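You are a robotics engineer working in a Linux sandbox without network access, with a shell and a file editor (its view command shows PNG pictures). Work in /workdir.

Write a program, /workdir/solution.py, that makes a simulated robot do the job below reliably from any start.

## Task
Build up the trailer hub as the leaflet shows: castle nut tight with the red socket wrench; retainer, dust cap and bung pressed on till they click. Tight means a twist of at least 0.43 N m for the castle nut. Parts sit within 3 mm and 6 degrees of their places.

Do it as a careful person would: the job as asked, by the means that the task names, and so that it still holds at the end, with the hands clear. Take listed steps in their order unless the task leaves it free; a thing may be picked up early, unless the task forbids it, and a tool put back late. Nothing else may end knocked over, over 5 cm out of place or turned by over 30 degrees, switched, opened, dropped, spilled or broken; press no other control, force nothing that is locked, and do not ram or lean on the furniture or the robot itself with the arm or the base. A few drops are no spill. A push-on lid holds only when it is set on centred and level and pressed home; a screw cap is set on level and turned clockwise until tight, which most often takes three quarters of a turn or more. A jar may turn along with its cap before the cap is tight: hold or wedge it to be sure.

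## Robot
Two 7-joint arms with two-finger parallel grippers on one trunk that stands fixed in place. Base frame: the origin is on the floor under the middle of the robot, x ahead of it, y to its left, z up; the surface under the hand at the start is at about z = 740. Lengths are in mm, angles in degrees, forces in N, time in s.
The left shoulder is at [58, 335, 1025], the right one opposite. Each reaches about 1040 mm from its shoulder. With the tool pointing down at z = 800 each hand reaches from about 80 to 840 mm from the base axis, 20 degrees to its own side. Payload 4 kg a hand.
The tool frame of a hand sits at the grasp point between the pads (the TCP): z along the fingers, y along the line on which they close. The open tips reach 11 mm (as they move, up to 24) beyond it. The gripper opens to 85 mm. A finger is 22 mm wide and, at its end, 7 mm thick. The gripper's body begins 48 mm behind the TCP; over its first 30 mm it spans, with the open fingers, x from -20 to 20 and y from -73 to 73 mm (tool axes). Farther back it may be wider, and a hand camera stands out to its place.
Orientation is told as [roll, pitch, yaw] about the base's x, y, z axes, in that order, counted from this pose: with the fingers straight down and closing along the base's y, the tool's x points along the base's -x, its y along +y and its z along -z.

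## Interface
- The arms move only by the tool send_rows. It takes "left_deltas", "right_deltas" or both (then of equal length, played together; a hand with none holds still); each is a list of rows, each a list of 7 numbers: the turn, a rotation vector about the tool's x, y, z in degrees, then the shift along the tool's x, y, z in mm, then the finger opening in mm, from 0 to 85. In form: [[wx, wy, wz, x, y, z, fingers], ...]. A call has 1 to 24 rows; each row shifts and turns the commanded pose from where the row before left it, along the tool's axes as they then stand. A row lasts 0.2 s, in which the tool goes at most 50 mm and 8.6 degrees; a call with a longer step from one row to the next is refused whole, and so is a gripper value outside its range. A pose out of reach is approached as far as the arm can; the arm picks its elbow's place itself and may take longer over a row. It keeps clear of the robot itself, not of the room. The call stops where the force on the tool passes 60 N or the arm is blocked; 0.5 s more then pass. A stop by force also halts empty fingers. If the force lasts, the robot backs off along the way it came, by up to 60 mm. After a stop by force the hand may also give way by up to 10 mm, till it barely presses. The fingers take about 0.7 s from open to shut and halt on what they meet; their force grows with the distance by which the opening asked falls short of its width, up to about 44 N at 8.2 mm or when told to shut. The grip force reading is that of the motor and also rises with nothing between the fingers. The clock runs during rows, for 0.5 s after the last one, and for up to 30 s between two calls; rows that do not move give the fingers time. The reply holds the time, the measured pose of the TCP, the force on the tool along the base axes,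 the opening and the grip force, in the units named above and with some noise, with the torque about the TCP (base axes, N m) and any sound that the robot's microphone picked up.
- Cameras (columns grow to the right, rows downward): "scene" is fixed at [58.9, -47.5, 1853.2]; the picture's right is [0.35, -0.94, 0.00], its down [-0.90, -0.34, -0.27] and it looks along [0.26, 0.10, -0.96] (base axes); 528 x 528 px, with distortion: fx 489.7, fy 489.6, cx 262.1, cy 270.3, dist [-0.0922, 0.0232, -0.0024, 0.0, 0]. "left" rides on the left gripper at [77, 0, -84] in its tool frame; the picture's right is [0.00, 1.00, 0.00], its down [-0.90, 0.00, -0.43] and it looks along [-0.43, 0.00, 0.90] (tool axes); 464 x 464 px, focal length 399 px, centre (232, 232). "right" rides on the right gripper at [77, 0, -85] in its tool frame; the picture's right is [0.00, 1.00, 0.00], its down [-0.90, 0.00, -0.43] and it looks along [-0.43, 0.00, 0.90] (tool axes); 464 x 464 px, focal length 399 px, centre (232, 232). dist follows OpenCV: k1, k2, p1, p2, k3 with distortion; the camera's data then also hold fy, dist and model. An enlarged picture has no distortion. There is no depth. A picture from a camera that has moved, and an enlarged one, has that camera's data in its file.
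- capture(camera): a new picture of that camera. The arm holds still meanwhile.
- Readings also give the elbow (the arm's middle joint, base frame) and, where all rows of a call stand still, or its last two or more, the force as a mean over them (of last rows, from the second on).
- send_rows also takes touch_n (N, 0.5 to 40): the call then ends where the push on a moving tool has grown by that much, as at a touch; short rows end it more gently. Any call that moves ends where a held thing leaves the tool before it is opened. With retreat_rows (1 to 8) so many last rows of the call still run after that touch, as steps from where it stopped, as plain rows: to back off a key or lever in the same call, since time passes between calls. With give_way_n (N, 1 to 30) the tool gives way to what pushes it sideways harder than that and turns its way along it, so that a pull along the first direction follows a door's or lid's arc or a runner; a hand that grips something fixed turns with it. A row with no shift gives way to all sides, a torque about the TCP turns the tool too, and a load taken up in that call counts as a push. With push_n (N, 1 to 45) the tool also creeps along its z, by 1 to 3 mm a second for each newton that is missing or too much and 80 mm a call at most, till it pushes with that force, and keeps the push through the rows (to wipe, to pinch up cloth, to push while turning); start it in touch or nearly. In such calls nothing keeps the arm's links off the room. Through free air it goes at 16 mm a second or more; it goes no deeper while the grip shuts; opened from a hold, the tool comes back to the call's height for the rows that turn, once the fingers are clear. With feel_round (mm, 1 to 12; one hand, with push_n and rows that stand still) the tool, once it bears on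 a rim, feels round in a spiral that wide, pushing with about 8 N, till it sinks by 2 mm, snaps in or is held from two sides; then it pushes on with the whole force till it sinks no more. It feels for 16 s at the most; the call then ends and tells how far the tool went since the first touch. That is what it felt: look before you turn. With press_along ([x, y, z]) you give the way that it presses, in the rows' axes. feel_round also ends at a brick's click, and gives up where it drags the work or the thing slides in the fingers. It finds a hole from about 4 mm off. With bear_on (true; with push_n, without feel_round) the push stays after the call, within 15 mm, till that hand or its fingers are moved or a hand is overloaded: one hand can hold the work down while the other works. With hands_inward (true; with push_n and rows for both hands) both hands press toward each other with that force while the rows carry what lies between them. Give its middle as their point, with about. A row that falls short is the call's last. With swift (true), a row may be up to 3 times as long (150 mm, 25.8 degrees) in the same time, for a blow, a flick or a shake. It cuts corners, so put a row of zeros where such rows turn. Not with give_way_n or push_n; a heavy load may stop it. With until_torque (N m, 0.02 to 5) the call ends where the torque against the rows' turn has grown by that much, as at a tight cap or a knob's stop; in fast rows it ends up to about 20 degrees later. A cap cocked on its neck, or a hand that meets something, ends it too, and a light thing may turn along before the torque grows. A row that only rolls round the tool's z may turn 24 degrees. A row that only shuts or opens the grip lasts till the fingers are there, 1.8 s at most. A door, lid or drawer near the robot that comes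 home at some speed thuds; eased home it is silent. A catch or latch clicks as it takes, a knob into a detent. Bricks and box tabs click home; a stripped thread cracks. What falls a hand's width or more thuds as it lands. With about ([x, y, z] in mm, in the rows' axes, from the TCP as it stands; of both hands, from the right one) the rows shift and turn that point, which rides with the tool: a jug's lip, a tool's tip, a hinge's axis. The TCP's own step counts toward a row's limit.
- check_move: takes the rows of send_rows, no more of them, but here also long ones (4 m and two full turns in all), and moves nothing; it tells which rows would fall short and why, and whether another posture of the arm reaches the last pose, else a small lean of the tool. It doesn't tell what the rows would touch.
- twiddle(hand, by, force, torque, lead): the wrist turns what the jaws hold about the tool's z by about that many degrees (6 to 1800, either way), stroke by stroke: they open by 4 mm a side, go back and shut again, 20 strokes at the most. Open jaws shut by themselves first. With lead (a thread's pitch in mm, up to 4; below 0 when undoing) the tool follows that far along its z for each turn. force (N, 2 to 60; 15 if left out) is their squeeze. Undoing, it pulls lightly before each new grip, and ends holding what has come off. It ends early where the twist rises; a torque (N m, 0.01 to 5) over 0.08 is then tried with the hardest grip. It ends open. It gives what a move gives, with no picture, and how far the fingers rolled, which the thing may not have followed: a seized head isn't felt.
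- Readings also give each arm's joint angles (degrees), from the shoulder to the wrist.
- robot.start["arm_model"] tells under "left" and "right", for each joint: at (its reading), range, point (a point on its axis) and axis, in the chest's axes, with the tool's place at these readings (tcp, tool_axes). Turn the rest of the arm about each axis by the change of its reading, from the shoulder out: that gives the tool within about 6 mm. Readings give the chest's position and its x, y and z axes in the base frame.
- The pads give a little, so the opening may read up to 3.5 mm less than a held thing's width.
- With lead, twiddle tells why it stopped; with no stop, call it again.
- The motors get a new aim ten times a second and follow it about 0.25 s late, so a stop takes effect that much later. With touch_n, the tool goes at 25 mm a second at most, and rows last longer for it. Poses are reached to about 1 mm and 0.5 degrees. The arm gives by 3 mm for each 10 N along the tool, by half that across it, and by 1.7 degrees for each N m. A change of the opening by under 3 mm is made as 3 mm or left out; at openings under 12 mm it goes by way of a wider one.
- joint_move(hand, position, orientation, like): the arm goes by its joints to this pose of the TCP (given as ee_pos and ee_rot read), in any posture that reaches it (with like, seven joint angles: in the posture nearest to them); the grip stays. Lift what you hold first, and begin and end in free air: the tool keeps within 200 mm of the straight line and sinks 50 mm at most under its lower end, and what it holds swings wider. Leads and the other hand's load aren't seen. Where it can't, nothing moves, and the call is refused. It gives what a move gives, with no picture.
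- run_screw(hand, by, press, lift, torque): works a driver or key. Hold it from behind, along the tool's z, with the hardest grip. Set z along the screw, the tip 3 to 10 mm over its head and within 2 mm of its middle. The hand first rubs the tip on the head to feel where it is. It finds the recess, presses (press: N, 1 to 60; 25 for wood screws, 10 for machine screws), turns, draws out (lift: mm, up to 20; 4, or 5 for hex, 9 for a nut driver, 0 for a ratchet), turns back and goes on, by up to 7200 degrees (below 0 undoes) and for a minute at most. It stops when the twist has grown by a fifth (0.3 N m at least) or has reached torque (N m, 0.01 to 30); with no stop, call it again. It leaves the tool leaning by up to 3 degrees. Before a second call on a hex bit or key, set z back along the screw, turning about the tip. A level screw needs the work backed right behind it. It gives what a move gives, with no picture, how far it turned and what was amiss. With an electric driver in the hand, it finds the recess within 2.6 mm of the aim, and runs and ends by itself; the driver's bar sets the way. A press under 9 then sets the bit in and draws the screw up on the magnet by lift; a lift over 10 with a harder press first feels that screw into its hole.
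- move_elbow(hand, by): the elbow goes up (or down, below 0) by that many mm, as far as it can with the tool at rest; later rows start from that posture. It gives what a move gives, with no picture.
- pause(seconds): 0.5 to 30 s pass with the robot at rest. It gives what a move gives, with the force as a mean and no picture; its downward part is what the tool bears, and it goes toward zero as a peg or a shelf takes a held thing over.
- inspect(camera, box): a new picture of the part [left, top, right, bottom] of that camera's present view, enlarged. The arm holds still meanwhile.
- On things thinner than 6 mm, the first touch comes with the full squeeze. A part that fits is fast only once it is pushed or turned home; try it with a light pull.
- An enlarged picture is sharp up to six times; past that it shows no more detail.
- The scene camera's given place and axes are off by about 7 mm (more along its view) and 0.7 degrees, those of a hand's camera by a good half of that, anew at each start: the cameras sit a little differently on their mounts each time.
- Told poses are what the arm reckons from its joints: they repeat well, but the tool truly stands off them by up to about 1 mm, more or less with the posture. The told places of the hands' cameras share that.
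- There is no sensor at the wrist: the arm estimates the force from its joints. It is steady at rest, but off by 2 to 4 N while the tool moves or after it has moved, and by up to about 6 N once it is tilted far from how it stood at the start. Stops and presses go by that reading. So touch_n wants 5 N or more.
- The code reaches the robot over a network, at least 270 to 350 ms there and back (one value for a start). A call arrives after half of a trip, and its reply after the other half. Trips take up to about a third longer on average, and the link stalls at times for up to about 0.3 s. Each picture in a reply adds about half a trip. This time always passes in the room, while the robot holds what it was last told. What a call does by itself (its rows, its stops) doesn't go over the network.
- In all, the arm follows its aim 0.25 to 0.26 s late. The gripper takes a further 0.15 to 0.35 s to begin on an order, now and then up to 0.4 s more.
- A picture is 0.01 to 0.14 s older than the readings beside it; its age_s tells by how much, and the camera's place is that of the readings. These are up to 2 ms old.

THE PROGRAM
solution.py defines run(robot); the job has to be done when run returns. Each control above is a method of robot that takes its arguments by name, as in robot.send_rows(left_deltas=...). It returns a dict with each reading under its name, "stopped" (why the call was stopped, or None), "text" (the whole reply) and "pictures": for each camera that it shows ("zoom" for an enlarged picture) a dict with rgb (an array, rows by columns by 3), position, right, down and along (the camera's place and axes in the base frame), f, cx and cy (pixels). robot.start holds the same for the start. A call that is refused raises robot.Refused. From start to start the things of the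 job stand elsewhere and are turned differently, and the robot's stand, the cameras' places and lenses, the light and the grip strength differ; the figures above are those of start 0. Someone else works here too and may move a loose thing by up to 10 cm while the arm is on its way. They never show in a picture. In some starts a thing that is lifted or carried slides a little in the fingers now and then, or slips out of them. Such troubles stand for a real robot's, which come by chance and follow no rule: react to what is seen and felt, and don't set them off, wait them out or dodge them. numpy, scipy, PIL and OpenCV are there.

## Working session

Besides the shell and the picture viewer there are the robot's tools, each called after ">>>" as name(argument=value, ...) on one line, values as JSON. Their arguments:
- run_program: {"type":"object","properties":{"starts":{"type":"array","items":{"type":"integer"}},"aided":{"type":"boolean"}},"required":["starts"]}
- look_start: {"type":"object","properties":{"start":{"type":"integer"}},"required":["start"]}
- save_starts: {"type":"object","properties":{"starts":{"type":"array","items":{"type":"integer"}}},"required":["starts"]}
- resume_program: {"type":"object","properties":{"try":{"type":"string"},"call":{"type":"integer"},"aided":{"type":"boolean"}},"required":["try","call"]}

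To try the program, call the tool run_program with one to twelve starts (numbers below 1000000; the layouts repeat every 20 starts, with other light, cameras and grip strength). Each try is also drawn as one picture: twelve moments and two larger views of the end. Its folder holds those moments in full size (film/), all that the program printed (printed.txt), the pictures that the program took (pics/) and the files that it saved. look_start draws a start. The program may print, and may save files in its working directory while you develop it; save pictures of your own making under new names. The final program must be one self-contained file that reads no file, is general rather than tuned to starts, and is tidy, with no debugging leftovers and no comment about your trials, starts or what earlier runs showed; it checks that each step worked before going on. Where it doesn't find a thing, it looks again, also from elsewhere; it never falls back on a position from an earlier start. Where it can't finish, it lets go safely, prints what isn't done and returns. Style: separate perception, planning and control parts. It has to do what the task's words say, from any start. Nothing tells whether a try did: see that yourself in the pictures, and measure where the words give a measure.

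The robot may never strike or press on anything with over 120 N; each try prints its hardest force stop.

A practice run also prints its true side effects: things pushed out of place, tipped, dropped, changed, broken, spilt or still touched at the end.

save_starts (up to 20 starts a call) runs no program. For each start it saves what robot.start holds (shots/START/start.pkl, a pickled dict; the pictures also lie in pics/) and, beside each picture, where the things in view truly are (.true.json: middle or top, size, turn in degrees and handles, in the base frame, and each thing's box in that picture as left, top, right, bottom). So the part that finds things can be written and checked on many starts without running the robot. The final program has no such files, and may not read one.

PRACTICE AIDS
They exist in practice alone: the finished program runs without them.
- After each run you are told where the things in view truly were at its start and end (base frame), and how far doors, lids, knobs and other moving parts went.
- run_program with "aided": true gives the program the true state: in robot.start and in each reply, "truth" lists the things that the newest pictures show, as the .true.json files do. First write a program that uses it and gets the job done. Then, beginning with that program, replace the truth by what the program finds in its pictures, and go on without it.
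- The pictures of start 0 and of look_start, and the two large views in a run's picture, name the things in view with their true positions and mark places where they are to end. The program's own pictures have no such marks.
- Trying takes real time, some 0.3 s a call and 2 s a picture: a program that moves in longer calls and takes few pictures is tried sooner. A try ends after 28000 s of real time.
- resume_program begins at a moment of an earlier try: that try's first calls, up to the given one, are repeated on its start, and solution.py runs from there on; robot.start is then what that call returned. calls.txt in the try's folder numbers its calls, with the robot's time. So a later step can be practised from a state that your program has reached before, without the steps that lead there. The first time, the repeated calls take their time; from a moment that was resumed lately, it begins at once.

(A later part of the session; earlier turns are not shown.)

```bash
cd /workdir; cat src/c_see.py
```

```text
# ======================================================================================
# Perception
# ======================================================================================

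# Colours as (log red/green, log blue/green, log green), counted from the table's colour.
SWATCHES = {
    "table": ((0, 0, 0.15), (0, 0, -0.25), (-0.02, 0, -0.65), (0, 0.06, -1.0)),
    "steel": ((0.14, 0.22, 0.65), (0.14, 0.22, 0.3), (0.15, 0.2, 0), (0.24, 0.14, 0), (0.24, 0.14, 0.4)),
    "dark": ((0.13, 0.24, -0.3), (0.13, 0.24, -0.85), (0.18, 0.16, -0.7)),
    "black": ((0.1, 0.2, -1.6), (0.2, 0.05, -1.4), (0.15, 0.2, -2.3)),
    "brown": ((0.45, 0.05, -0.4), (0.5, 0.05, -0.8), (0.65, 0.05, -0.7)),
    "red": ((1.17, 0.1, -0.5), (1.17, 0.1, -1.2)),
    "blue": ((-0.05, 0.43, -0.1), (-0.08, 0.45, -0.6), (-0.08, 0.45, -1.2)),
    "wood": ((0.28, -0.06, 0.35), (0.3, -0.08, 0)),
    "gold": ((0.2, -0.3, 0.55), (0.35, -0.6, 0.3), (0.45, -0.7, -0.3), (0.25, -0.5, -0.9)),
}
COLOUR_WEIGHTS = vec(1, 1, 0.25)
TABLE_HUE = vec(-0.16, -0.21)
WORK_AREA = (vec(150, -660), vec(950, 660))
MAP_STEP = 2.0
FAIR_MATCH = 0.5
GOOD_MATCH = 0.6
SURE_MATCH = 0.8


class View:
    """One picture with its camera; `correction` shifts and turns the camera along its own axes."""

    def __init__(self, picture, correction=np.zeros(6)):
        self.rgb = np.asarray(picture["rgb"])
        self.focal = picture["f"]
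        self.centre = vec(picture["cx"], picture["cy"]) - 0.5
        self.told_pos = np.asarray(picture["position"], float)
        self.told_rot = np.stack([picture["right"], picture["down"], picture["along"]], 1)
        self.correct(correction)

    def correct(self, correction):
        self.pos = self.told_pos + self.told_rot @ correction[:3]
        self.rot = self.told_rot @ turn(correction[3:])

    def seen_from(self, pose):
        """This view, with its camera given in the frame of a hand."""
        view = copy(self)
        view.pos, view.rot = (self.pos - pose.pos) @ pose.rot, pose.rot.T @ self.rot
        return view

    def project(self, points):
        local = (points - self.pos) @ self.rot
        return self.centre + self.focal * local[..., :2] / np.maximum(local[..., 2:], 1.0)

    def pixels_per_mm(self, point):
        return self.focal / max((point - self.pos) @ self.rot[:, 2], 1.0)

    def level_with(self, point, z):
        """Where the line of sight through a point meets the level z."""
        return self.pos + (point - self.pos) * (z - self.pos[2]) / (point[2] - self.pos[2])

    def shows(self, pixels, margin=3):
        size = vec(*self.rgb.shape[1::-1])
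        return np.all((pixels >= margin) & (pixels <= size - 1 - margin), axis=-1)

    def from_above(self, image, z, step):
        """`image` laid onto the level z over the work area: rows along x, columns along y."""
        low, high = WORK_AREA
        camera = np.array([[self.focal, 0, self.centre[0]], [0, self.focal, self.centre[1]], [0, 0, 1]])
        plane = np.stack([vec(0, step, 0), vec(step, 0, 0), vec(*low, z) - self.pos], 1)
        size = tuple(int(n) for n in (high - low)[::-1] / step)
        return cv2.warpPerspective(image, camera @ self.rot.T @ plane, size,
                                   flags=cv2.INTER_LINEAR | cv2.WARP_INVERSE_MAP)

    @cached_property
    def logs(self):
        return cv2.GaussianBlur(np.log(self.rgb.astype(np.float32) + 8), (0, 0), 0.7)

    @cached_property
    def materials(self):
        """For each material a mask of the pixels whose colour is nearest to it."""
        red, green, blue = cv2.split(self.logs)
        colours = np.dstack([red - green, blue - green, green])
        sample, hue = colours[::4, ::4].reshape(-1, 3), TABLE_HUE
        brightness = np.median(sample[:, 2])
        for width in (0.18, 0.12, 0.08, 0.06):
            near = sample[np.linalg.norm(sample[:, :2] - hue, axis=1) < width]
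            if len(near) > 100:
                hue, brightness = np.median(near[:, :2], axis=0), np.median(near[:, 2])
        colours = ((colours - vec(*hue, brightness)) * COLOUR_WEIGHTS).astype(np.float32)
        misfits = [np.min([np.square(colours - np.float32(COLOUR_WEIGHTS * swatch)) @ np.ones(3, np.float32)
                           for swatch in swatches], axis=0) for swatches in SWATCHES.values()]
        nearest = np.argmin(misfits, axis=0)
        return {name: (nearest == i).astype(np.float32) for i, name in enumerate(SWATCHES)}

    @cached_property
    def shades(self):
        """The picture on a scale on which grain is about as strong in the dark as in the light."""
        return cv2.GaussianBlur(np.sqrt(self.rgb.astype(np.float32) + 4), (0, 0), 0.8)

    def gradients(self, blur):
        image = cv2.GaussianBlur(self.shades, (0, 0), blur) if blur else self.shades
        return [cv2.Sobel(image, cv2.CV_32F, dx, 1 - dx, scale=1 / 8) for dx in (1, 0)]

    @cached_property
    def grain(self):
        """The slope that noise alone gives."""
        across, down = self.gradients(0)
        return max(float(np.percentile(np.sqrt((across ** 2 + down ** 2).sum(2)), 35)), 0.01)

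    @cached_property
    def edge_fields(self):
        return {}

    def edge_field(self, blur):
        """Edge directions as doubled angles, near unit length at a clear edge."""
        blur = round(4 * blur) / 4
        if blur not in self.edge_fields:
            across, down = self.gradients(blur)
            xx, yy, xy = (across * across).sum(2), (down * down).sum(2), (across * down).sum(2)
            self.edge_fields[blur] = np.dstack([xx - yy, 2 * xy]) / (xx + yy + (4 * self.grain) ** 2)[..., None]
        return self.edge_fields[blur]

    def coarse_edges(self, cell):
        """The edge field, with one value for each square of so many pixels."""
        if ("coarse", cell) not in self.edge_fields:
            self.edge_fields["coarse", cell] = cv2.resize(self.edge_field(0.5 * cell), None, fx=1 / cell, fy=1 / cell,
                                                          interpolation=cv2.INTER_AREA)
        return self.edge_fields["coarse", cell]

    def agreement(self, edges, pixels, normals):
        """How well the edges at these pixels lie across the normals, from -1 to 1."""
        last = np.array(edges.shape[1::-1]) - 1
        column, row = np.moveaxis(np.clip(np.rint(pixels).astype(int), 0, last), -1, 0)
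        x, y = normals.T
        return (edges[row, column] * np.stack([x * x - y * y, 2 * x * y], 1)).sum(-1) * self.shows(pixels)


def trace(view, outline, thing):
    """An outline's points and directions in the base frame, for a thing as `view` sees it."""
    points = thing.pos + outline[:, :3] @ thing.rot.T
    along = outline[:, 3:6] @ thing.rot.T
    return points + outline[:, 6:] * unit(np.cross(along, points - view.pos)), along


def normals_in(view, points, along):
    return unit(view.project(points + 0.1 * along) - view.project(points))[:, ::-1] * (1, -1)


def search(view, outline, guess, step, shifts, rotations=((0, 0, 0),), about=None):
    """The best of the given shifts and turns of `guess`, judged by the edges under its outline."""
    edges = view.edge_field(max(0.0, 0.5 * step * view.pixels_per_mm(guess.top) - 0.5))
    best = replace(guess, match=-1.0)
    for rotation in rotations:
        turned = guess.moved(rotation=rotation, about=about)
        points, along = trace(view, outline, turned)
        pixels = view.project(points + shifts[:, None])
        scores = view.agreement(edges, pixels, normals_in(view, points, along)).mean(1)
        if scores.max() > best.match:
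            best = replace(turned.moved(shifts[scores.argmax()]), match=float(scores.max()))
    return best


def nearest_edges(view, outline, thing, reach):
    """For each point of the outline: the nearest clear edge across it, its normal, and whether one is there."""
    points, along = trace(view, outline, thing)
    pixels, normals = view.project(points), normals_in(view, points, along)
    offsets = span(reach + 1, 0.25)
    probes = (pixels[:, None] + normals[:, None] * offsets[:, None]).astype(np.float32)
    profiles = cv2.remap(view.shades, probes[..., 0], probes[..., 1], cv2.INTER_CUBIC)
    slopes = np.linalg.norm(profiles[:, 4:] - profiles[:, :-4], axis=2)
    peaks = slopes * (slopes >= ndimage.maximum_filter1d(slopes, 5, axis=1))
    peaks[:, [0, -1]] = 0
    offsets = offsets[2:-2]
    choice = (np.sqrt(peaks) * np.exp(-(offsets / reach) ** 2)).argmax(1)
    targets = pixels + normals * offsets[choice, None]
    return targets, normals, (peaks.max(1) > 0) & (view.agreement(view.edge_field(0), targets, normals) > 0.4)


def misfit(view, outline, thing, edges):
    targets, normals, found = edges
    return ((view.project(trace(view, outline, thing)[0]) - targets) * normals).sum(1)[found]


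def match_of(view, outline, thing):
    """The share of the outline that lies on edges of the picture."""
    slack = max(0.8, 0.3 * view.pixels_per_mm(thing.top))
    errors = misfit(view, outline, thing, nearest_edges(view, outline, thing, 2 * slack))
    return float((np.abs(errors) < slack).sum() / len(outline))


def refine(view, outline, guess, free):
    """Fit an outline to the picture. `free` names what may change: shifts xyz, turns XYZ."""
    chosen = ["xyzXYZ".index(letter) for letter in free]

    def changed(thing, values):
        change = np.zeros(6)
        change[chosen] = values
        return thing.moved(change[:3], change[3:])

    thing, scale = guess, view.pixels_per_mm(guess.top)
    for reach in (1.2, 0.8, 0.6, 0.5):
        edges = nearest_edges(view, outline, thing, max(1.5, reach * scale))
        if edges[2].sum() < 0.2 * len(outline):
            return replace(thing, match=0.0)
        solved = least_squares(lambda v: np.r_[misfit(view, outline, changed(thing, v), edges), 0.1 * v],
                               np.zeros(len(chosen)), loss="cauchy", f_scale=max(0.5, 0.12 * scale))
        thing = changed(thing, solved.x)
    return replace(thing, match=match_of(view, outline, thing))


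def level_shifts(half, step):
    return grid(span(half, step), span(half, step), [0])


def visible_edges(view, thing):
    """The edges of a thing that its own body doesn't hide from the camera."""
    kind = thing.kind
    points = (trace(view, kind.edges, thing)[0] - thing.pos) @ thing.rot
    sight = unit((view.pos - thing.pos) @ thing.rot - points)
    x, y, z = (points[:, None] + sight[:, None] * np.geomspace(1, 60, 14)[:, None]).T
    radii, heights = np.array(kind.profile).T
    return kind.edges[np.all(np.hypot(x, y) > np.interp(z, heights, radii, 0, 0) - 0.15, axis=0)]


def telling_edges(view, thing):
    """A pick of a thing's visible edges, in which those that coincide count once and no direction prevails.

    It has more points the longer the edges are in the picture.
    """
    edges = visible_edges(view, thing)
    points, along = trace(view, edges, thing)
    places, normals = view.project(points) / view.pixels_per_mm(thing.middle), normals_in(view, points, along)
    offsets, alike = places - places[:, None], (normals @ normals.T) ** 8
    across = (offsets * normals).sum(2)
    np.fill_diagonal(alike, 1.0)
    lengths = 5.3 / (alike * np.exp(-(offsets ** 2).sum(2) / 9 - (across / 0.8) ** 2)).sum(1)
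    marks = np.cumsum(lengths / (alike @ lengths) ** 0.7)
    count = int(lengths.sum() / 2)
    return edges[np.searchsorted(marks, marks[-1] * (np.arange(count) + 0.5) / count)]


def locate(view, guess, half):
    """Fit a thing that rests within `half` of the guess, the same way up."""
    kind = guess.kind
    outline = kind.outline if guess.upright else telling_edges(view, guess)
    coarse = 2.5 if kind.extent > 30 else 1.0
    yaws = span(15 if guess.on_its_side else kind.period / 2, np.degrees(1.3 * coarse / kind.extent))
    thing = search(view, outline, guess, coarse, level_shifts(half, coarse), np.outer(yaws, UP))
    if kind.extent > 30:
        thing = search(view, outline, thing, 0.75, level_shifts(3, 0.75), np.outer(span(3, 1), UP))
    return refine(view, outline, thing, "xyZ" if len(yaws) > 1 else "xy")


def colour_score(view, zones, z, step):
    """For each place on the level z, how well the colours round it suit the zones, from 0 to 1."""
    score = 1.0
    for inner, outer, materials, share in zones:
        mask = sum(view.materials[name] for name in materials.split())
        radii = np.hypot(*np.meshgrid(span(outer, step), span(outer, step)))
        kernel = ((radii >= inner) & (radii <= outer)).astype(np.float32)
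        covered = cv2.filter2D(view.from_above(mask, z, step), -1, kernel / kernel.sum())
        score = score * np.clip(2 * covered / share - 1, 0, 1)
    return cv2.GaussianBlur(score, (0, 0), 1.0)


def peaks_of(score, step, spacing, least, count):
    """The places of the highest peaks of a score, with their values."""
    peaks = []
    for _ in range(count):
        _, value, _, (column, row) = cv2.minMaxLoc(score)
        if value < least:
            break
        plateau = ndimage.label(score > 0.9 * value)[0]
        middle = ndimage.center_of_mass(plateau == plateau[row, column])
        peaks.append((WORK_AREA[0] + step * vec(*middle), value))
        cv2.circle(score, (column, row), int(spacing / step), 0, -1)
    return peaks


def spot(view, kinds):
    """Everything in a wide view that looks like one of the kinds as it is laid out, best first."""
    things = []
    for kind in kinds:
        foot_z, size = TABLE_Z + kind.stand, kind.zones[-1][1]
        step = 1.5 if size < 45 else 3.0
        score = colour_score(view, kind.zones, foot_z + kind.outline[0, 2], step)
        for place, colour in peaks_of(score, step, size, 0.2, 3):
            thing = locate(view, Thing(kind, at_height(place, foot_z)), 20 if kind.period >= 90 else 4)
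            things.append(replace(thing, match=np.sqrt(thing.match) * colour))
    return sorted(things, key=lambda thing: -thing.match)


def table_top(views):
    """A map of the work area that tells where the table is."""
    return ndimage.binary_fill_holes(
        np.max([view.from_above(view.materials["table"], TABLE_Z, MAP_STEP) for view in views], axis=0) > 0.5)


def inner_places(top):
    """Places on the table that are well away from its edges."""
    stride = 18
    room = MAP_STEP * ndimage.distance_transform_edt(np.pad(top, 1))[1:-1:stride, 1:-1:stride]
    return [at_height(WORK_AREA[0] + MAP_STEP * stride * cell, TABLE_Z) for cell in np.argwhere(room > 90)]


def spot_strays(view, kind, top, known):
    """The places over the table that have a kind's colours, other than those of known cylinders.

    Each of these has two more values: the height of its foot, and whether it has such colours.
    """
    z, size = TABLE_Z + 10, 0.8 * kind.extent / MAP_STEP
    coloured = sum(view.materials[name] for name in kind.materials.split())
    rows, columns = coloured.shape
    coloured[3 * rows // 5:, :2 * columns // 9] = coloured[3 * rows // 5:, -2 * columns // 9:] = 0    # the fingers
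    free = ndimage.binary_erosion(top, None, 6).astype(np.float32)
    for *end, radius, foot, alike in sorted(known, key=lambda cylinder: cylinder[2]):
        for point in np.linspace(end, at_height(end, foot), 12 if alike else 1):
            row, column = (view.level_with(point, z)[:2] - WORK_AREA[0]) / MAP_STEP
            width = (radius + (3 if alike else -3)) * (view.pos[2] - z) / (view.pos[2] - point[2]) / MAP_STEP
            cv2.circle(free, (round(column), round(row)), round(width), 1 - alike, -1)
    mask = view.from_above(coloured, z, MAP_STEP) * free
    near, wide = (cv2.GaussianBlur(mask, (0, 0), share * size) for share in (0.75, 1.5))
    peaks = peaks_of(near - 1.5 * wide, MAP_STEP, 2 * kind.extent, 0.02, 4)
    return [at_height(place, z) for place, value in peaks if value > 0.2 * peaks[0][1]]


def postures(kind, tilt, spin, step):
    """The axes that a thing of this tilt may have, so many degrees apart."""
    yaws = span(180, step / heading(tilt)[1]) if tilt % 180 else span(kind.period / 2, step)
    return Rotation.from_euler("zyz", grid([spin], [tilt], yaws), degrees=True).as_matrix()


def slide(view, thing, half):
    """The thing, slid across the line of sight by up to `half`, to where the edges suit it best."""
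    scale = view.pixels_per_mm(thing.middle)
    cell = max(1, round(scale * (2 if thing.kind.extent > 30 else 1)))
    points, along = trace(view, telling_edges(view, thing), thing)
    cells = np.floor((view.project(points) + 0.5) / cell).astype(int)[:, ::-1]
    x, y = normals_in(view, points, along).T
    low, margin = cells.min(0), round(half * scale / cell)
    template = np.zeros((*(cells.max(0) - low + 1), 2), np.float32)
    np.add.at(template, tuple((cells - low).T), np.stack([x * x - y * y, 2 * x * y], 1) / len(points))
    window = cv2.warpAffine(view.coarse_edges(cell), np.column_stack([np.eye(2), margin - low[::-1]]),
                            (template.shape[1] + 2 * margin, template.shape[0] + 2 * margin))
    _, score, _, best = cv2.minMaxLoc(cv2.matchTemplate(window, template, cv2.TM_CCORR))
    return replace(thing.moved(view.rot[:, :2] @ (vec(*best) - margin) * cell / scale), match=score)


def resting(view, thing, floor):
    """The thing, moved along the line of sight till it touches a floor."""
    return thing.moved(view.level_with(thing.middle, floor + thing.middle[2] - thing.lowest) - thing.middle)


def polish(view, thing, floor, leaning):
    """Fit a thing on a floor from a rough guess; only a leaning thing may change its tilt."""
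    thing = resting(view, slide(view, resting(view, thing, floor), 5), floor)
    if thing.kind.period and leaning:
        thing = search(view, telling_edges(view, thing), thing, 1.0, level_shifts(1, 1),
                       np.outer(span(thing.kind.period / 2, 4), thing.axis), thing.middle)
    tilts, free = (span(4, 4), "xyXYZ") if leaning else ([0], "xyZ")
    edges = telling_edges(view, thing)
    thing = search(view, edges, thing, 0.7, level_shifts(2.1, 0.7), grid(tilts, tilts, span(3, 3)), thing.middle)
    thing = resting(view, refine(view, edges, thing, free), floor)
    return refine(view, telling_edges(view, thing), thing, free)


def weighed(view, thing):
    """The thing, with its match made to count for more the longer the edges are that it rests on."""
    return replace(thing, match=0.3 + (thing.match - 0.3) * np.sqrt(len(telling_edges(view, thing)) / 100))


def locate_fallen(view, kind, place, floors):
    """Fit a thing that the camera sees near a place. It may rest or lean any way up, on any of the floors."""
    def best_of(rots, floor):
        things = (Thing(kind, place - kind.colour_share * kind.height * rot[:, 2], rot) for rot in rots)
        things = (slide(view, resting(view, thing, floor), 12 + 0.4 * kind.extent) for thing in things)
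        return sorted(things, key=lambda thing: -thing.match)[:2]

    fits = []
    for floor in floors:
        rests = [thing for tilt, spin in kind.rests for thing in best_of(postures(kind, tilt, spin, 5), floor)]
        leans = [thing for tilt in range(15, 105 if kind.reversible else 180, 15)
                 for thing in best_of(postures(kind, tilt, kind.rests[-1][1], 12), floor)]
        leans = sorted(leans, key=lambda thing: -thing.match)[:4]
        fits += [(weighed(view, polish(view, thing, floor, False)), 1.0) for thing in rests]
        fits += [(weighed(view, polish(view, thing, floor, True)), 0.8) for thing in leans]
    dbg('    fits', sorted([(round((t.match - 0.3) * w, 2), round(t.match, 2), round(t.tilt), round(t.lowest)) for t, w in fits])[::-1][:5])
    return max(fits, key=lambda fit: (fit[0].match - 0.3) * fit[1])[0]


def outline_in_hand(hold, opening):
    """The edges of a held thing that the hand's camera sees clear of the pads."""
    kind = hold.kind
    if kind.held_outline is not None:
        return kind.held_outline
    ahead = (kind.foot[:, :2] @ hold.rot[0, :2]) > 0.6 * np.hypot(*kind.foot[:, :2].T)
    outline = np.vstack([kind.outline, kind.foot[ahead]])
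    if kind.squeeze:
        squash = min(1.0, opening / kind.width)
        outline = outline * (1, squash, 1, 1, squash, 1, 1)
    along, across = (outline[:, :2] @ hold.rot[:2, :2].T).T
    return outline[(np.abs(across) < opening / 2 - 1.2) | (along > 20)]


def locate_held(view, guess, opening):
    """Fit a held thing in the hand's frame. It may have slid along the pads or swung between them."""
    kind, outline = guess.kind, outline_in_hand(guess, opening)
    pads = guess.pos + guess.axis * min(kind.tips + 8, kind.height)
    spins = span(15, 3) if kind.period else [0]
    free = "xyzZ" if kind.period else "xyz"
    steady = search(view, outline, guess, 0.75, grid(span(3, 0.75), span(1.5, 0.75), span(3, 0.75)),
                    grid([0], [0], spins))
    steady = refine(view, outline, steady, free)
    slid = search(view, outline, guess, 1.0, grid(span(4, 1), span(1, 1), range(-12, min(kind.height, 28))),
                  grid([0], [0], spins))
    swung = search(view, outline, guess, 1.0, grid(span(8, 1), [0], span(12, 1.5) + 3),
                   grid([0], span(24, 3), spins[::2]), pads)
    moved = max((refine(view, outline, start, free + "Y") for start in (steady, slid, swung)),
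                key=lambda thing: thing.match)
    dbg('   held', steady.pos - guess.pos, round(steady.match, 2), 'moved', moved.pos - guess.pos, round(moved.match, 2), 'ang', round(angle_between(moved.axis, guess.axis), 1))
    if moved.match > steady.match + 0.1 or (moved.match >= steady.match - 0.02
                                            and angle_between(moved.axis, steady.axis) > 4):
        return moved
    return steady


def locate_on_spindle(view, kind, axis):
    """Fit a part that is on the spindle, at its place or anywhere above it, level or cocked."""
    guess = Thing(kind, at_height(axis, TABLE_Z + kind.seat))
    highest = SPINDLE.height + 14 - kind.seat
    yaws = span(kind.period / 2, 1.5 if kind.extent > 30 else 4)
    level = search(view, kind.outline, guess, 0.5, grid(*[span(0.5, 0.5)] * 2, np.arange(-3, highest, 0.6)),
                   np.outer(yaws, UP))
    free = "xyzZ" if kind.period else "xyz"
    thing = refine(view, kind.outline, level, free)
    if thing.match < 0.7:
        cocked = search(view, kind.outline, replace(guess, rot=level.rot), 0.8,
                        grid(*[span(3.2, 0.8)] * 2, np.arange(0, highest, 1.5)), grid(*[span(21, 7)] * 2, [0]))
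        cocked = refine(view, kind.outline, cocked, free + "XY")
        if cocked.match > thing.match + 0.1:
            return cocked
    sight = unit(thing.top - view.pos)
    along = (axis[:2] - thing.pos[:2]) @ sight[:2] / (sight[:2] @ sight[:2])
    return thing.moved(sight * np.clip(along, -3, 3))


def locate_tip(view, spindle, half):
    tip = search(view, SPINDLE_TIP, spindle, 0.3, level_shifts(half, 0.3))
    return refine(view, SPINDLE_TIP, tip, "xy")


def calibrate(plates, tips, spindle):
    """A hand camera's correction and the spindle's place, from its plate and tip seen from all sides."""
    def placed(values):
        for view in plates + tips:
            view.correct(values[:6])
        return spindle.moved((*values[6:8], 0), UP * values[8])

    def solve(values, fits):
        edges = [(view, outline, nearest_edges(view, outline, fit, 1.5)) for view, outline, fit in fits]

        def errors(trial):
            thing = placed(trial)
            return np.concatenate([misfit(view, outline, thing, found) / view.pixels_per_mm(thing.pos)
                                   for view, outline, found in edges]
                                  + [trial[:6] * (0.03, 0.03, 0.03, 1, 1, 1)])

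        return least_squares(errors, values, loss="soft_l1", f_scale=0.4).x

    fits = []
    for view in plates:
        fit = search(view, SPINDLE.outline, spindle, 2.0, grid(span(20, 2), span(20, 2), span(12, 4)),
                     np.outer(span(3, 1.5), UP))
        fit = search(view, SPINDLE.outline, fit, 0.7, grid(span(3, 0.7), span(3, 0.7), span(4, 1)))
        fits.append((view, SPINDLE.outline, refine(view, SPINDLE.outline, fit, "xyzXYZ")))
    values = solve(np.zeros(9), fits)
    for _ in range(2):
        thing = placed(values)
        fits = ([(view, SPINDLE.outline, refine(view, SPINDLE.outline, thing, "xyz")) for view in plates]
                + [(view, SPINDLE_TIP, locate_tip(view, thing, 2.4)) for view in tips])
        values = solve(values, [entry for entry in fits if entry[2].match > 0.5])
    thing = placed(values)
    dbg('   calib', values, [round(f.match, 2) for _, _, f in fits], [locate_tip(v, thing, 2.4).pos[:2] - thing.pos[:2] for v in tips])
    return values[:6], replace(thing, match=float(np.mean([fit.match for _, _, fit in fits])))


def leaflet_foot(views, behind_x):
    """The two ends of the line on which the leaflet stands, or None."""
    step = 4.0
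    table, light = (np.max([view.from_above(view.materials[name], TABLE_Z, step) for view in views], axis=0)
                    > 0.5 for name in ("table", "steel"))
    sheet = (light & ~table).astype(np.uint8)
    sheet[:max(0, int((behind_x - WORK_AREA[0][0]) / step))] = 0
    sheet = cv2.morphologyEx(sheet, cv2.MORPH_CLOSE, np.ones((3, 3), np.uint8))
    contours = cv2.findContours(sheet, cv2.RETR_EXTERNAL, cv2.CHAIN_APPROX_SIMPLE)[0]
    largest = max(contours, key=cv2.contourArea, default=None)
    if largest is None or cv2.contourArea(largest) * step ** 2 < 15000:
        return None
    corners = WORK_AREA[0] + step * cv2.approxPolyDP(cv2.convexHull(largest), 3, True)[:, 0, ::-1]
    edges = [(a, b) for a, b in zip(corners, np.roll(corners, 1, axis=0))
             if a[0] + b[0] < 2 * corners[:, 0].mean()]
    return max(edges, key=lambda edge: abs(edge[0][1] - edge[1][1]), default=None)
```

```bash
cd /workdir; cat src/d_plan.py
```

```text
# ======================================================================================
# Planning
# ======================================================================================

HAND_DOWN = np.diag([-1.0, 1.0, -1.0])
TRAVEL_Z = 960.0
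SEARCH_Z = 1000.0
WRIST_TO_TCP = 309.5
UPPER_ARM = 420.8
FOREARM = 400.0
ROLL_RANGE = (18.0, 332.0)
PALM_DEPTH = 46.0
PAD_HALF = 11.0
LEAST_ROOM = 8.0
MOST_ROOM = 20.0
CARRY_GAP = 20.0
EASY_LEAN = 18.0
MOST_LEAN = 54.0
TIPPING_GAP = 16.0
NEAR_EDGE_X = 300.0
PEEK_DISTANCE = 225.0
WAY_POINTS = 41


@dataclass(frozen=True)
class Pose:
    """A hand's pose: the yaw counts on through full turns, the lean is a turn about the hand's axes."""
    pos: np.ndarray
    yaw: float
    lean: np.ndarray = field(default_factory=lambda: np.zeros(3))

    @property
    def rot(self):
        return turn(UP * self.yaw) @ HAND_DOWN @ turn(self.lean)

    def shifted(self, shift):
        return replace(self, pos=self.pos + shift)

    def at(self, z):
        return replace(self, pos=at_height(self.pos, z))

    def leaned(self, angle):
        return replace(self, lean=vec(0, angle, 0))

    def towards(self, other, share):
        return Pose(self.pos + share * (other.pos - self.pos), self.yaw + share * (other.yaw - self.yaw),
                    self.lean + share * (other.lean - self.lean))


@dataclass(frozen=True)
class Reach:
    """Where one arm works at ease. A roll is the wrist's turn, from one end of its range."""
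    sign: int

    @property
    def shoulder(self):
        return vec(58, 335 * self.sign, 1025)

    def azimuth(self, place):
        return bearing_of(place[:2] - self.shoulder[:2])

    def pose(self, pos, roll):
        return Pose(np.asarray(pos, float), self.azimuth(pos) + self.sign * roll)

    def roll(self, pose):
        return self.sign * (pose.yaw - self.azimuth(pose.pos))

    def yaws(self, place, yaw, period):
        """The yaws within the wrist's range that equal `yaw` up to the period."""
        choices = yaw % period + period * np.arange(-720 // period, 720 // period)
        rolls = self.sign * (choices - self.azimuth(place))
        return choices[(rolls >= ROLL_RANGE[0]) & (rolls <= ROLL_RANGE[1])]

    def nearest_yaw(self, place, yaw, period, roll=180.0):
        wanted = self.pose(place, roll).yaw
        return float(min(self.yaws(place, yaw, period), key=lambda choice: abs(choice - wanted)))

    def allows(self, pose):
        """The arm is neither stretched nor folded, the elbow stays ahead of the shoulder, the wrist isn't cramped."""
        wrist = pose.pos - WRIST_TO_TCP * pose.rot[:, 2] - self.shoulder
        distance = np.linalg.norm(wrist)
        if not 266 <= distance <= 722 or np.linalg.norm(wrist - UPPER_ARM * UP) < 350:
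            return False
        slope = (np.arcsin(wrist[2] / distance)
                 - np.arccos((distance ** 2 + FOREARM ** 2 - UPPER_ARM ** 2) / (2 * distance * FOREARM)))
        return angle_between(np.cos(slope) * heading(bearing_of(wrist)) + np.sin(slope) * UP, pose.rot[:, 2]) < 112

    def strain(self, place):
        """A toll for working at a place: it grows with the stretch, and with reaching across the trunk."""
        distance, across = apart(place, self.shoulder), -self.sign * self.azimuth(place)
        return 0.02 * abs(distance - 480) + max(distance - 600, 0) * (0.1 + 0.015 * max(across - 55, 0))

    def eased(self, pose, most=28.0):
        """The pose with the least change of lean that the arm allows, or None."""
        for change in sorted(span(most, 1.0), key=abs):
            if self.allows(pose.leaned(pose.lean[1] + change)):
                return pose.leaned(pose.lean[1] + change)
        return None

    def swing(self, start, end):
        """The way from start to end along an arc about the shoulder."""
        way = []
        for share in np.linspace(0, 1, WAY_POINTS):
            azimuth, radius = (1 - share) * self.polar(start.pos) + share * self.polar(end.pos)
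            pose = start.towards(end, share)
            way.append(replace(pose, pos=at_height(self.shoulder + radius * heading(azimuth), pose.pos[2])))
        return way

    def way_between(self, start, end):
        """The swing from start to end; where the arm allows no lean on the way, it leans at the ends only."""
        plumb = [self.eased(pose.leaned(0)) or pose for pose in (start, end)]
        ways = (self.swing(start, end), [*self.swing(*plumb), end])
        return min(ways, key=lambda way: sum(not self.allows(pose) for pose in way[1:WAY_POINTS - 1]))

    def polar(self, place):
        return vec(self.azimuth(place), apart(place, self.shoulder))

    @property
    def wound_up(self):
        """The roll from which the wrist can turn farthest clockwise."""
        return ROLL_RANGE[self.sign > 0]

    @property
    def rest(self):
        return self.pose(vec(430, 560 * self.sign, 1050), 180)

    def lookouts(self, round_number):
        """Poses from which the hand's camera covers this arm's half of the table; each round has others."""
        shift = (0, 70, -60)[round_number % 3]
        places = ((450, 390, 1060, 0), (600, 390, 1100, 25.5), (600, 130, 1100, 25.5), (450, 130, 1060, 0))
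        return [Pose(vec(x + abs(shift) / 2, self.sign * (y + shift), z), self.sign * 180.0).leaned(lean)
                for x, y, z, lean in places]

    def watching(self, pose):
        """The pose, drawn back so that the camera has what lies under it in the middle of its view."""
        return self.eased(pose.shifted(25 * pose.rot[:, 0])) or self.eased(pose)

    def peeking(self, place, side):
        """A pose from which the camera looks slantwise at a place, from the given bearing, or None."""
        pos = at_height(place + PEEK_DISTANCE * heading(side), TRAVEL_Z)
        return next((self.eased(Pose(pos, yaw), 10.0) for yaw in self.yaws(pos, side + 180, 360)), None)


def in_steps(way, step, turn_step):
    """The same way, cut into steps no longer than those given; each leg may have a step of its own."""
    shifts, turns = np.array([(np.linalg.norm(b.pos - a.pos), np.hypot(b.yaw - a.yaw, np.linalg.norm(b.lean - a.lean)))
                              for a, b in zip(way, way[1:])]).T
    efforts = np.maximum(shifts / step, turns / turn_step) + 1e-9
    marks = np.cumsum([0, *efforts])
    places = np.interp(np.linspace(0, marks[-1], int(np.ceil(marks[-1])) + 1), marks, np.arange(len(way)))
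    legs = np.minimum(places.astype(int), len(way) - 2)
    return [way[leg].towards(way[leg + 1], place - leg) for leg, place in zip(legs, places)]


def finger_reach(opening):
    """How far the finger tips stand out beyond the TCP; they move on an arc as they close."""
    return 11 + (np.sqrt(57.15 ** 2 - (opening / 2 - 4.9) ** 2) - 43) * 13 / 13.9


def cylinders_of(thing):
    """Upright cylinders that enclose a standing thing, as rows of x, y, top z and radius."""
    own = thing.kind.cylinders
    return np.column_stack([thing.pos + own[:, [0, 1, 3]] @ thing.rot.T, own[:, 2]])


def in_the_way(thing, cylinders):
    """The cylinders that are neither beneath a thing nor inside it, and what stands out of it when it lies."""
    inside = np.linalg.norm(cylinders[:, :2] - thing.pos[:2], axis=1) + cylinders[:, 3] < thing.kind.width / 2
    prongs = cylinders_of(thing)[::-1][:len(thing.kind.bulk) if thing.on_its_side else 0]
    return np.vstack([cylinders[(cylinders[:, 2] > thing.lowest + 3) & ~inside], prongs])


def leaflet_cylinders(foot):
    """The leaflet as a sheet that leans back from its foot line."""
    start, end = (at_height(corner, TABLE_Z) for corner in sorted(foot, key=lambda corner: corner[1]))
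    slope = UP + 0.45 * unit(np.cross(end - start, UP))
    points = np.linspace(start, end, 30)[:, None] + np.linspace(5, 265, 14)[:, None] * slope
    return np.column_stack([points.reshape(-1, 3), np.full(30 * 14, 8.0)])


def discs_of(cylinders):
    """Level slices through cylinders, from their tops down towards the table."""
    heights = (cylinders[:, 2:3] - TABLE_Z) * (0, 0, 1, 0)
    return np.vstack([cylinders - share * heights for share in (0, 0.25, 0.5, 0.75)])


def clearance(pose, width, discs, blind=False):
    """The least gap between level discs and a hand that is about to close on this width.

    Unless the hand works blind, its camera's sight of the fingers counts as a part of it.
    """
    inner, half = width / 2, (width + LEAST_ROOM) / 2
    tips = finger_reach(width)
    boxes = [(-11, 11, inner, half + 9, tips + 2), (-12, 12, inner, half + 14, tips - 8),      # fingers
             (-17, 17, 0, half + 30, -18), (-21, 21, 0, max(65, half + 35), -45),              # palm
             (-56, 100, 0, 25, -80), (-42, 42, 0, 42, -92), (30, 82, 0, 52, -126)]             # wrist
    back, front, near, far, bottom = np.array(boxes if blind else [*boxes, (12, 25, 0, 8, -5)]).T[:, :, None]
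    x, y, z = ((discs[:, :3] - pose.pos) @ pose.rot).T
    beside = np.hypot(x - np.clip(x, back, front), np.abs(y) - np.clip(np.abs(y), near, far))
    beyond = z - bottom - discs[:, 3] * np.hypot(*pose.rot[:2, 2])
    return float(np.maximum(beside - discs[:, 3], beyond).min(initial=np.inf))


def grasp_opening(width, gap):
    """How wide the fingers may be open on their way to a thing, given the gap beside them."""
    return width + float(np.clip(2 * gap, LEAST_ROOM, MOST_ROOM))


def room_round(thing, cylinders):
    """The least gap between a carried thing and the table or the cylinders."""
    own = cylinders_of(thing)
    beside = np.linalg.norm(own[:, None, :2] - cylinders[:, :2], axis=2) - own[:, 3:] - cylinders[:, 3]
    beside -= thing.kind.height * np.hypot(*thing.axis[:2])
    return float(min(thing.lowest - TABLE_Z, np.maximum(beside, thing.lowest - cylinders[:, 2]).min()))


def detour(reach, start, end, radius, cylinders):
    """Of the gentle curves from start to end, one that is short and leads a load over few things."""
    way = reach.swing(start, end)
    angles = np.linspace(0, np.pi, WAY_POINTS)
    bulges = grid(span(200, 25), span(75, 25)) @ np.sin([angles, 2 * angles])
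    curves = [pose.pos for pose in way] + bulges[..., None] * heading(bearing_of(end.pos - start.pos) + 90)
    flat = curves[..., :2]
    gaps = (np.linalg.norm(flat[..., None, :] - cylinders[:, :2], axis=-1) - cylinders[:, 3]).min(-1) - radius
    outside = (flat[..., 0] < NEAR_EDGE_X) | (np.abs(np.linalg.norm(flat - reach.shoulder[:2], axis=-1) - 500) > 190)
    tolls = 1 + 6 * np.clip(1.5 - gaps / CARRY_GAP, 0, 1) + 10 * outside
    costs = (np.linalg.norm(np.diff(flat, axis=1), axis=-1) * (tolls[:, 1:] + tolls[:, :-1])).sum(1)
    return [replace(pose, pos=pos) for pose, pos in zip(way, curves[costs.argmin()])]


def carrying_way(reach, hold, start, end, cylinders):
    """A way that leads the held thing close over whatever is beneath it, so that it can't fall far."""
    def eased(pose):
        return reach.eased(pose) or pose

    def lowest_free(pose):
        for z in np.arange(TABLE_Z + CARRY_GAP, TRAVEL_Z + 20, 5.0):
            raised = eased(pose.at(z))
            if (room_round(hold.carried_by(raised), cylinders) >= CARRY_GAP
                    and clearance(raised, hold.kind.width, discs) >= CARRY_GAP / 3):
                break
        return z

    way, discs = detour(reach, start, end, hold.kind.extent, cylinders), discs_of(cylinders)
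    run = np.cumsum([0] + [apart(a.pos, b.pos) + 0.2 * abs(a.yaw - b.yaw) for a, b in zip(way, way[1:])])
    floors = np.array([lowest_free(pose) for pose in way])
    heights = (floors - 4 * np.maximum(np.abs(run - run[:, None]) - 12, 0)).max(axis=1)
    return [eased(pose.at(z)) for pose, z in zip(way, heights)] + [eased(end)]


def grasp_yaws(reach, thing):
    """The hand's yaws in which the pads close well on a thing."""
    kind = thing.kind
    if thing.on_its_side:
        return reach.yaws(thing.pos, bearing_of(thing.axis), 180)
    if kind.period:
        return reach.yaws(thing.pos, thing.yaw - kind.skew, kind.period)
    return reach.yaws(thing.pos, reach.pose(thing.pos, 180).yaw, 10)


def squared_up(reach, thing, yaw):
    """A thing and the hand's yaw for it, near the one given.

    Of the turns in which the thing looks alike, it is given the one that goes with that yaw.
    """
    kind = thing.kind
    if kind.period or thing.on_its_side:
        yaw = min(grasp_yaws(reach, thing), key=lambda choice: abs(choice - yaw))
    if thing.on_its_side:
        return thing, yaw
    angle = yaw + kind.skew - thing.yaw
    angle -= wrap(angle, kind.period) if kind.period else 0
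    return thing.moved(rotation=wrap(angle) * thing.axis * np.sign(thing.axis[2])), yaw


def grasp_pose(thing, yaw, lean):
    """The pose in which the finger tips close on the thing at the height that suits it."""
    kind = thing.kind
    pose = Pose(thing.pos, yaw).leaned(lean)
    cosine, sine, _ = heading(abs(lean))
    if thing.upright:
        # A low rim is taken near the lower corner of leaning pads.
        sideways, lengthways = 5.0 if kind.tips < 0 and abs(lean) > 3 else PAD_HALF, 0.0
        contact = at_height(thing.pos + thing.axis * (kind.tips + 6), thing.pos[2] + kind.tips + sideways * sine)
    else:
        # The pads overlap the waist as far as their lowest corner, which stays off the table, lets them.
        room = thing.waist[2] - thing.lowest - 0.4
        sideways = min(PAD_HALF, 0.45 * room / max(sine, 0.01))
        contact, lengthways = thing.waist, min(8, (room - sideways * sine) / cosine)
    tips = contact + pose.rot @ vec(np.sign(lean) * (PAD_HALF - sideways), 0, lengthways)
    return replace(pose, pos=tips - finger_reach(kind.width) * pose.rot[:, 2])


def grasp_choices(reach, thing, cylinders, leans):
    """The grasps that an arm can make, as (gap, merit, pose): roomy, upright, centred and at ease is best.

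    For each yaw, the hand takes the first of the leans that the arm allows.
    """
    choices, discs = [], discs_of(cylinders)
    for yaw in grasp_yaws(reach, thing):
        centred = next(filter(reach.allows, (grasp_pose(thing, yaw, lean) for lean in leans)), None)
        raised = centred and reach.eased(centred.at(TRAVEL_Z))
        if raised is None:
            continue
        for aside in (0, -3, 3, -6, 6):
            pose = centred.shifted(aside * heading(yaw))
            gap = clearance(pose, thing.kind.width, discs)
            merit = (min(gap, 30) + 4 * min(gap - 8, 0) - 1.2 * abs(pose.lean[1]) - 2 * abs(aside)
                     - 0.02 * abs(reach.roll(pose) - 180) - 0.05 * abs(raised.lean[1]) - reach.strain(thing.pos))
            choices.append((gap, merit, pose))
    return choices


def under_flange(thing, hub):
    """Whether the fitted hub keeps a thing from being lifted straight up."""
    points = thing.pos + thing.kind.edges[:, :3] @ thing.rot.T
    covered = np.linalg.norm(points[:, :2] - hub.pos[:2], axis=1) < HUB.radius + 4
    return thing.lowest < hub.pos[2] and bool(np.any(covered & (points[:, 2] < FLANGE_UNDERSIDE)))


def fetching_pose(thing, yaw, lean):
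    """The pose in which the lowest corners of far leaning pads reach just past the middle of a thing, low down."""
    kind, pose = thing.kind, Pose(thing.middle, yaw).leaned(lean)
    waist = kind.tips + 6 if thing.upright else thing.waist[2] - thing.lowest
    height = max(waist - 14, min(kind.tips, 0.5) if thing.upright else 0.5)
    corner = at_height(thing.middle if thing.upright else thing.waist, thing.lowest + height)
    tips = corner + unit(at_height(pose.rot[:, 2], 0)) + np.sign(lean) * PAD_HALF * pose.rot[:, 0]
    return replace(pose, pos=tips - finger_reach(thing.breadth(pose.rot[:, 1])) * pose.rot[:, 2])


def fetching_choices(reach, thing, hub, cylinders):
    """The ways to reach a thing under the hub's flange, as (merit, opening, way); `cylinders` leave out the hub.

    The hand leans far. It comes down beside the flange, goes in level, and then down along its fingers.
    """
    hub_discs = np.column_stack([hub.pos + HUB_DISCS[:, :3] @ hub.rot.T, HUB_DISCS[:, 3]])
    discs = np.vstack([discs_of(in_the_way(thing, cylinders)), hub_discs])
    choices = []
    for yaw, lean in grid(reach.yaws(thing.pos, 0, 10), (-35, 35, 45, MOST_LEAN)):
        grasp = fetching_pose(thing, yaw, lean)
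        back = -grasp.rot[:, 2]
        out, width = unit(at_height(back, 0)), thing.breadth(grasp.rot[:, 1])
        if angle_between(out, unit(at_height(thing.middle - hub.pos, 0))) > 80 or width > 1.25 * thing.kind.width:
            continue
        inside = grasp.shifted(back * 12 / back[2])
        outside = inside.shifted(out * next(distance for distance in range(10, 300, 5)
                                            if not under_flange(thing.moved(distance * out), hub)))
        way = [outside, inside, grasp]
        if all(map(reach.allows, way)) and reach.eased(outside.at(TRAVEL_Z)):
            gap = min(clearance(pose, width, discs, blind=True) for pose in way)
            merit = min(gap, 12) + 4 * min(gap - 6, 0) - 0.1 * abs(lean) - 0.1 * apart(inside.pos, outside.pos)
            if gap > -4:
                choices.append((merit, grasp_opening(width, gap), way))
    return choices


def pinching_choices(reach, thing, cylinders):
    """The ways to get any hold of a thing that has no room for its usual grasp, as (merit, opening, way).

    The pads may close on the ends of a lying thing, well off its middle, and high up on it.
    """
    discs, choices = discs_of(in_the_way(thing, cylinders)), []
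    yaws = reach.yaws(thing.pos, bearing_of(thing.axis), 90 if thing.on_its_side else 15)
    for yaw, lean, aside, depth in grid(yaws, span(24, 12), span(5, 2.5), (8, 1)):
        pose = Pose(thing.pos, yaw).leaned(lean)
        across = pose.rot[:, 1]
        width, middle = thing.breadth(across), thing.waist + across * (across @ (thing.middle - thing.waist))
        lowest = max(middle[2] - depth, thing.lowest + 0.5) + PAD_HALF * abs(heading(lean)[1])
        tips = at_height(middle + aside * heading(yaw), lowest)
        grasp = replace(pose, pos=tips - finger_reach(min(width, 60)) * pose.rot[:, 2])
        above = grasp.shifted(-(thing.breadth(UP) + 5) * pose.rot[:, 2])
        if width < 60 and reach.allows(grasp) and reach.allows(above) and reach.eased(above.at(TRAVEL_Z)):
            gap = clearance(grasp, width, discs, blind=True)
            merit = min(gap, 8) + 3 * min(gap - 4, 0) - 0.15 * abs(lean) - 0.6 * abs(aside) + depth
            if gap > -4:
                choices.append((merit, grasp_opening(width, gap), [above, above, grasp]))
    return choices


def as_gripped(thing, pose):
    """A thing in the frame of the hand that has closed on it: the pads have centred and squared it."""
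    hold = thing.seen_from(pose)
    pads = hold.pos + hold.axis * (thing.kind.tips + 6 if thing.upright else thing.kind.waist)
    squaring = wrap(90 - angle_between(vec(0, 1, 0), hold.axis), 90) * unit(np.cross(vec(0, 1, 0), hold.axis))
    return hold.moved((0, -pads[1], 0), squaring, pads)


def tipping_way(thing, start, angle):
    """The way on which the hand lifts a thing and tips it about the line between the pads."""
    pivot = thing.waist + UP * (TABLE_Z - thing.lowest + thing.kind.radius + 8)
    poses = (start.leaned(start.lean[1] + angle * share) for share in np.linspace(0, 1, 9))
    return [replace(pose, pos=pivot - pose.rot @ thing.seen_from(start).waist) for pose in poses]


def tipping_choices(reach, thing, cylinders):
    """The ways to tip a fallen thing on towards upright where it lies, as (gap, merit, grasp, angle).

    The hand leans across the arm's direction, and farthest to the side where its camera goes up.
    """
    size = min(thing.tilt, 95) if thing.on_its_side else thing.kind.upset
    choices, discs = [], discs_of(cylinders)
    for yaw in grasp_yaws(reach, thing):
        askew = abs(wrap(reach.roll(Pose(thing.pos, yaw)) - 90, 180))
        along_it = thing.on_its_side and np.cross(heading(yaw + 90), thing.axis)[2] < 0
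        if askew > 45 or (size < MOST_LEAN + 5 and not along_it):
            continue
        first = min(size, MOST_LEAN) if along_it else MOST_LEAN - size
        angle = -size if along_it else size
        start = grasp_pose(thing, yaw, first)
        way = [start, *tipping_way(thing, start, angle), grasp_pose(thing, yaw, first + angle)]
        if all(reach.allows(pose) for pose in way):
            gap = min(clearance(pose, thing.kind.width, discs) for pose in way)
            choices.append((gap, min(gap, 40) - 0.3 * askew - 5 * along_it, start, angle))
    return choices


def tipping_spot(reach, hold, near, cylinders, places):
    """A pose, not far off, that lays a held, fallen thing where there is most room to tip it."""
    spots = []
    for place in places:
        if 380 < apart(place, reach.shoulder) < 580 and abs(reach.azimuth(place)) < 65:
            room = (np.linalg.norm(cylinders[:, :2] - place[:2], axis=1) - cylinders[:, 3]).min() - hold.kind.extent
            for roll in (90, 180, 270):
                pose = reach.pose(place, roll).leaned(near.lean[1])
                carried = hold.carried_by(pose)
                laid = carried.laid_on(place)
                gaps = [gap for gap, *_ in tipping_choices(reach, laid, cylinders)] if room > 25 else []
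                merit = (min(max(gaps, default=0), 36) + 0.3 * min(room, 70) - 0.02 * apart(place, near.pos)
                         - 0.01 * abs(roll - reach.roll(near)))
                spots.append((merit, pose.shifted(laid.pos - carried.pos)))
    return max(spots, key=lambda entry: entry[0], default=(0, near))[1]


def pressing_pose(reach, kind, top):
    """The pose in which the lowest line of the finger tips runs through the middle of a part's top."""
    pose = reach.pose(top, 180).leaned(kind.press_lean)
    tips = vec(-PAD_HALF * np.sign(kind.press_lean), 0, finger_reach(kind.press_opening))
    return pose.shifted(-pose.rot @ tips)


def carrying_pose(hold, foot, yaw):
    """The pose in which a held thing stands upright with its foot at the given place."""
    pose = Pose(foot, yaw).leaned(np.degrees(np.arctan2(hold.axis[0], -hold.axis[2])))
    return replace(pose, pos=foot - pose.rot @ hold.pos)


def skew_of(hold):
    """A held thing's yaw less the hand's."""
    return hold.carried_by(carrying_pose(hold, np.zeros(3), 0.0)).yaw
```

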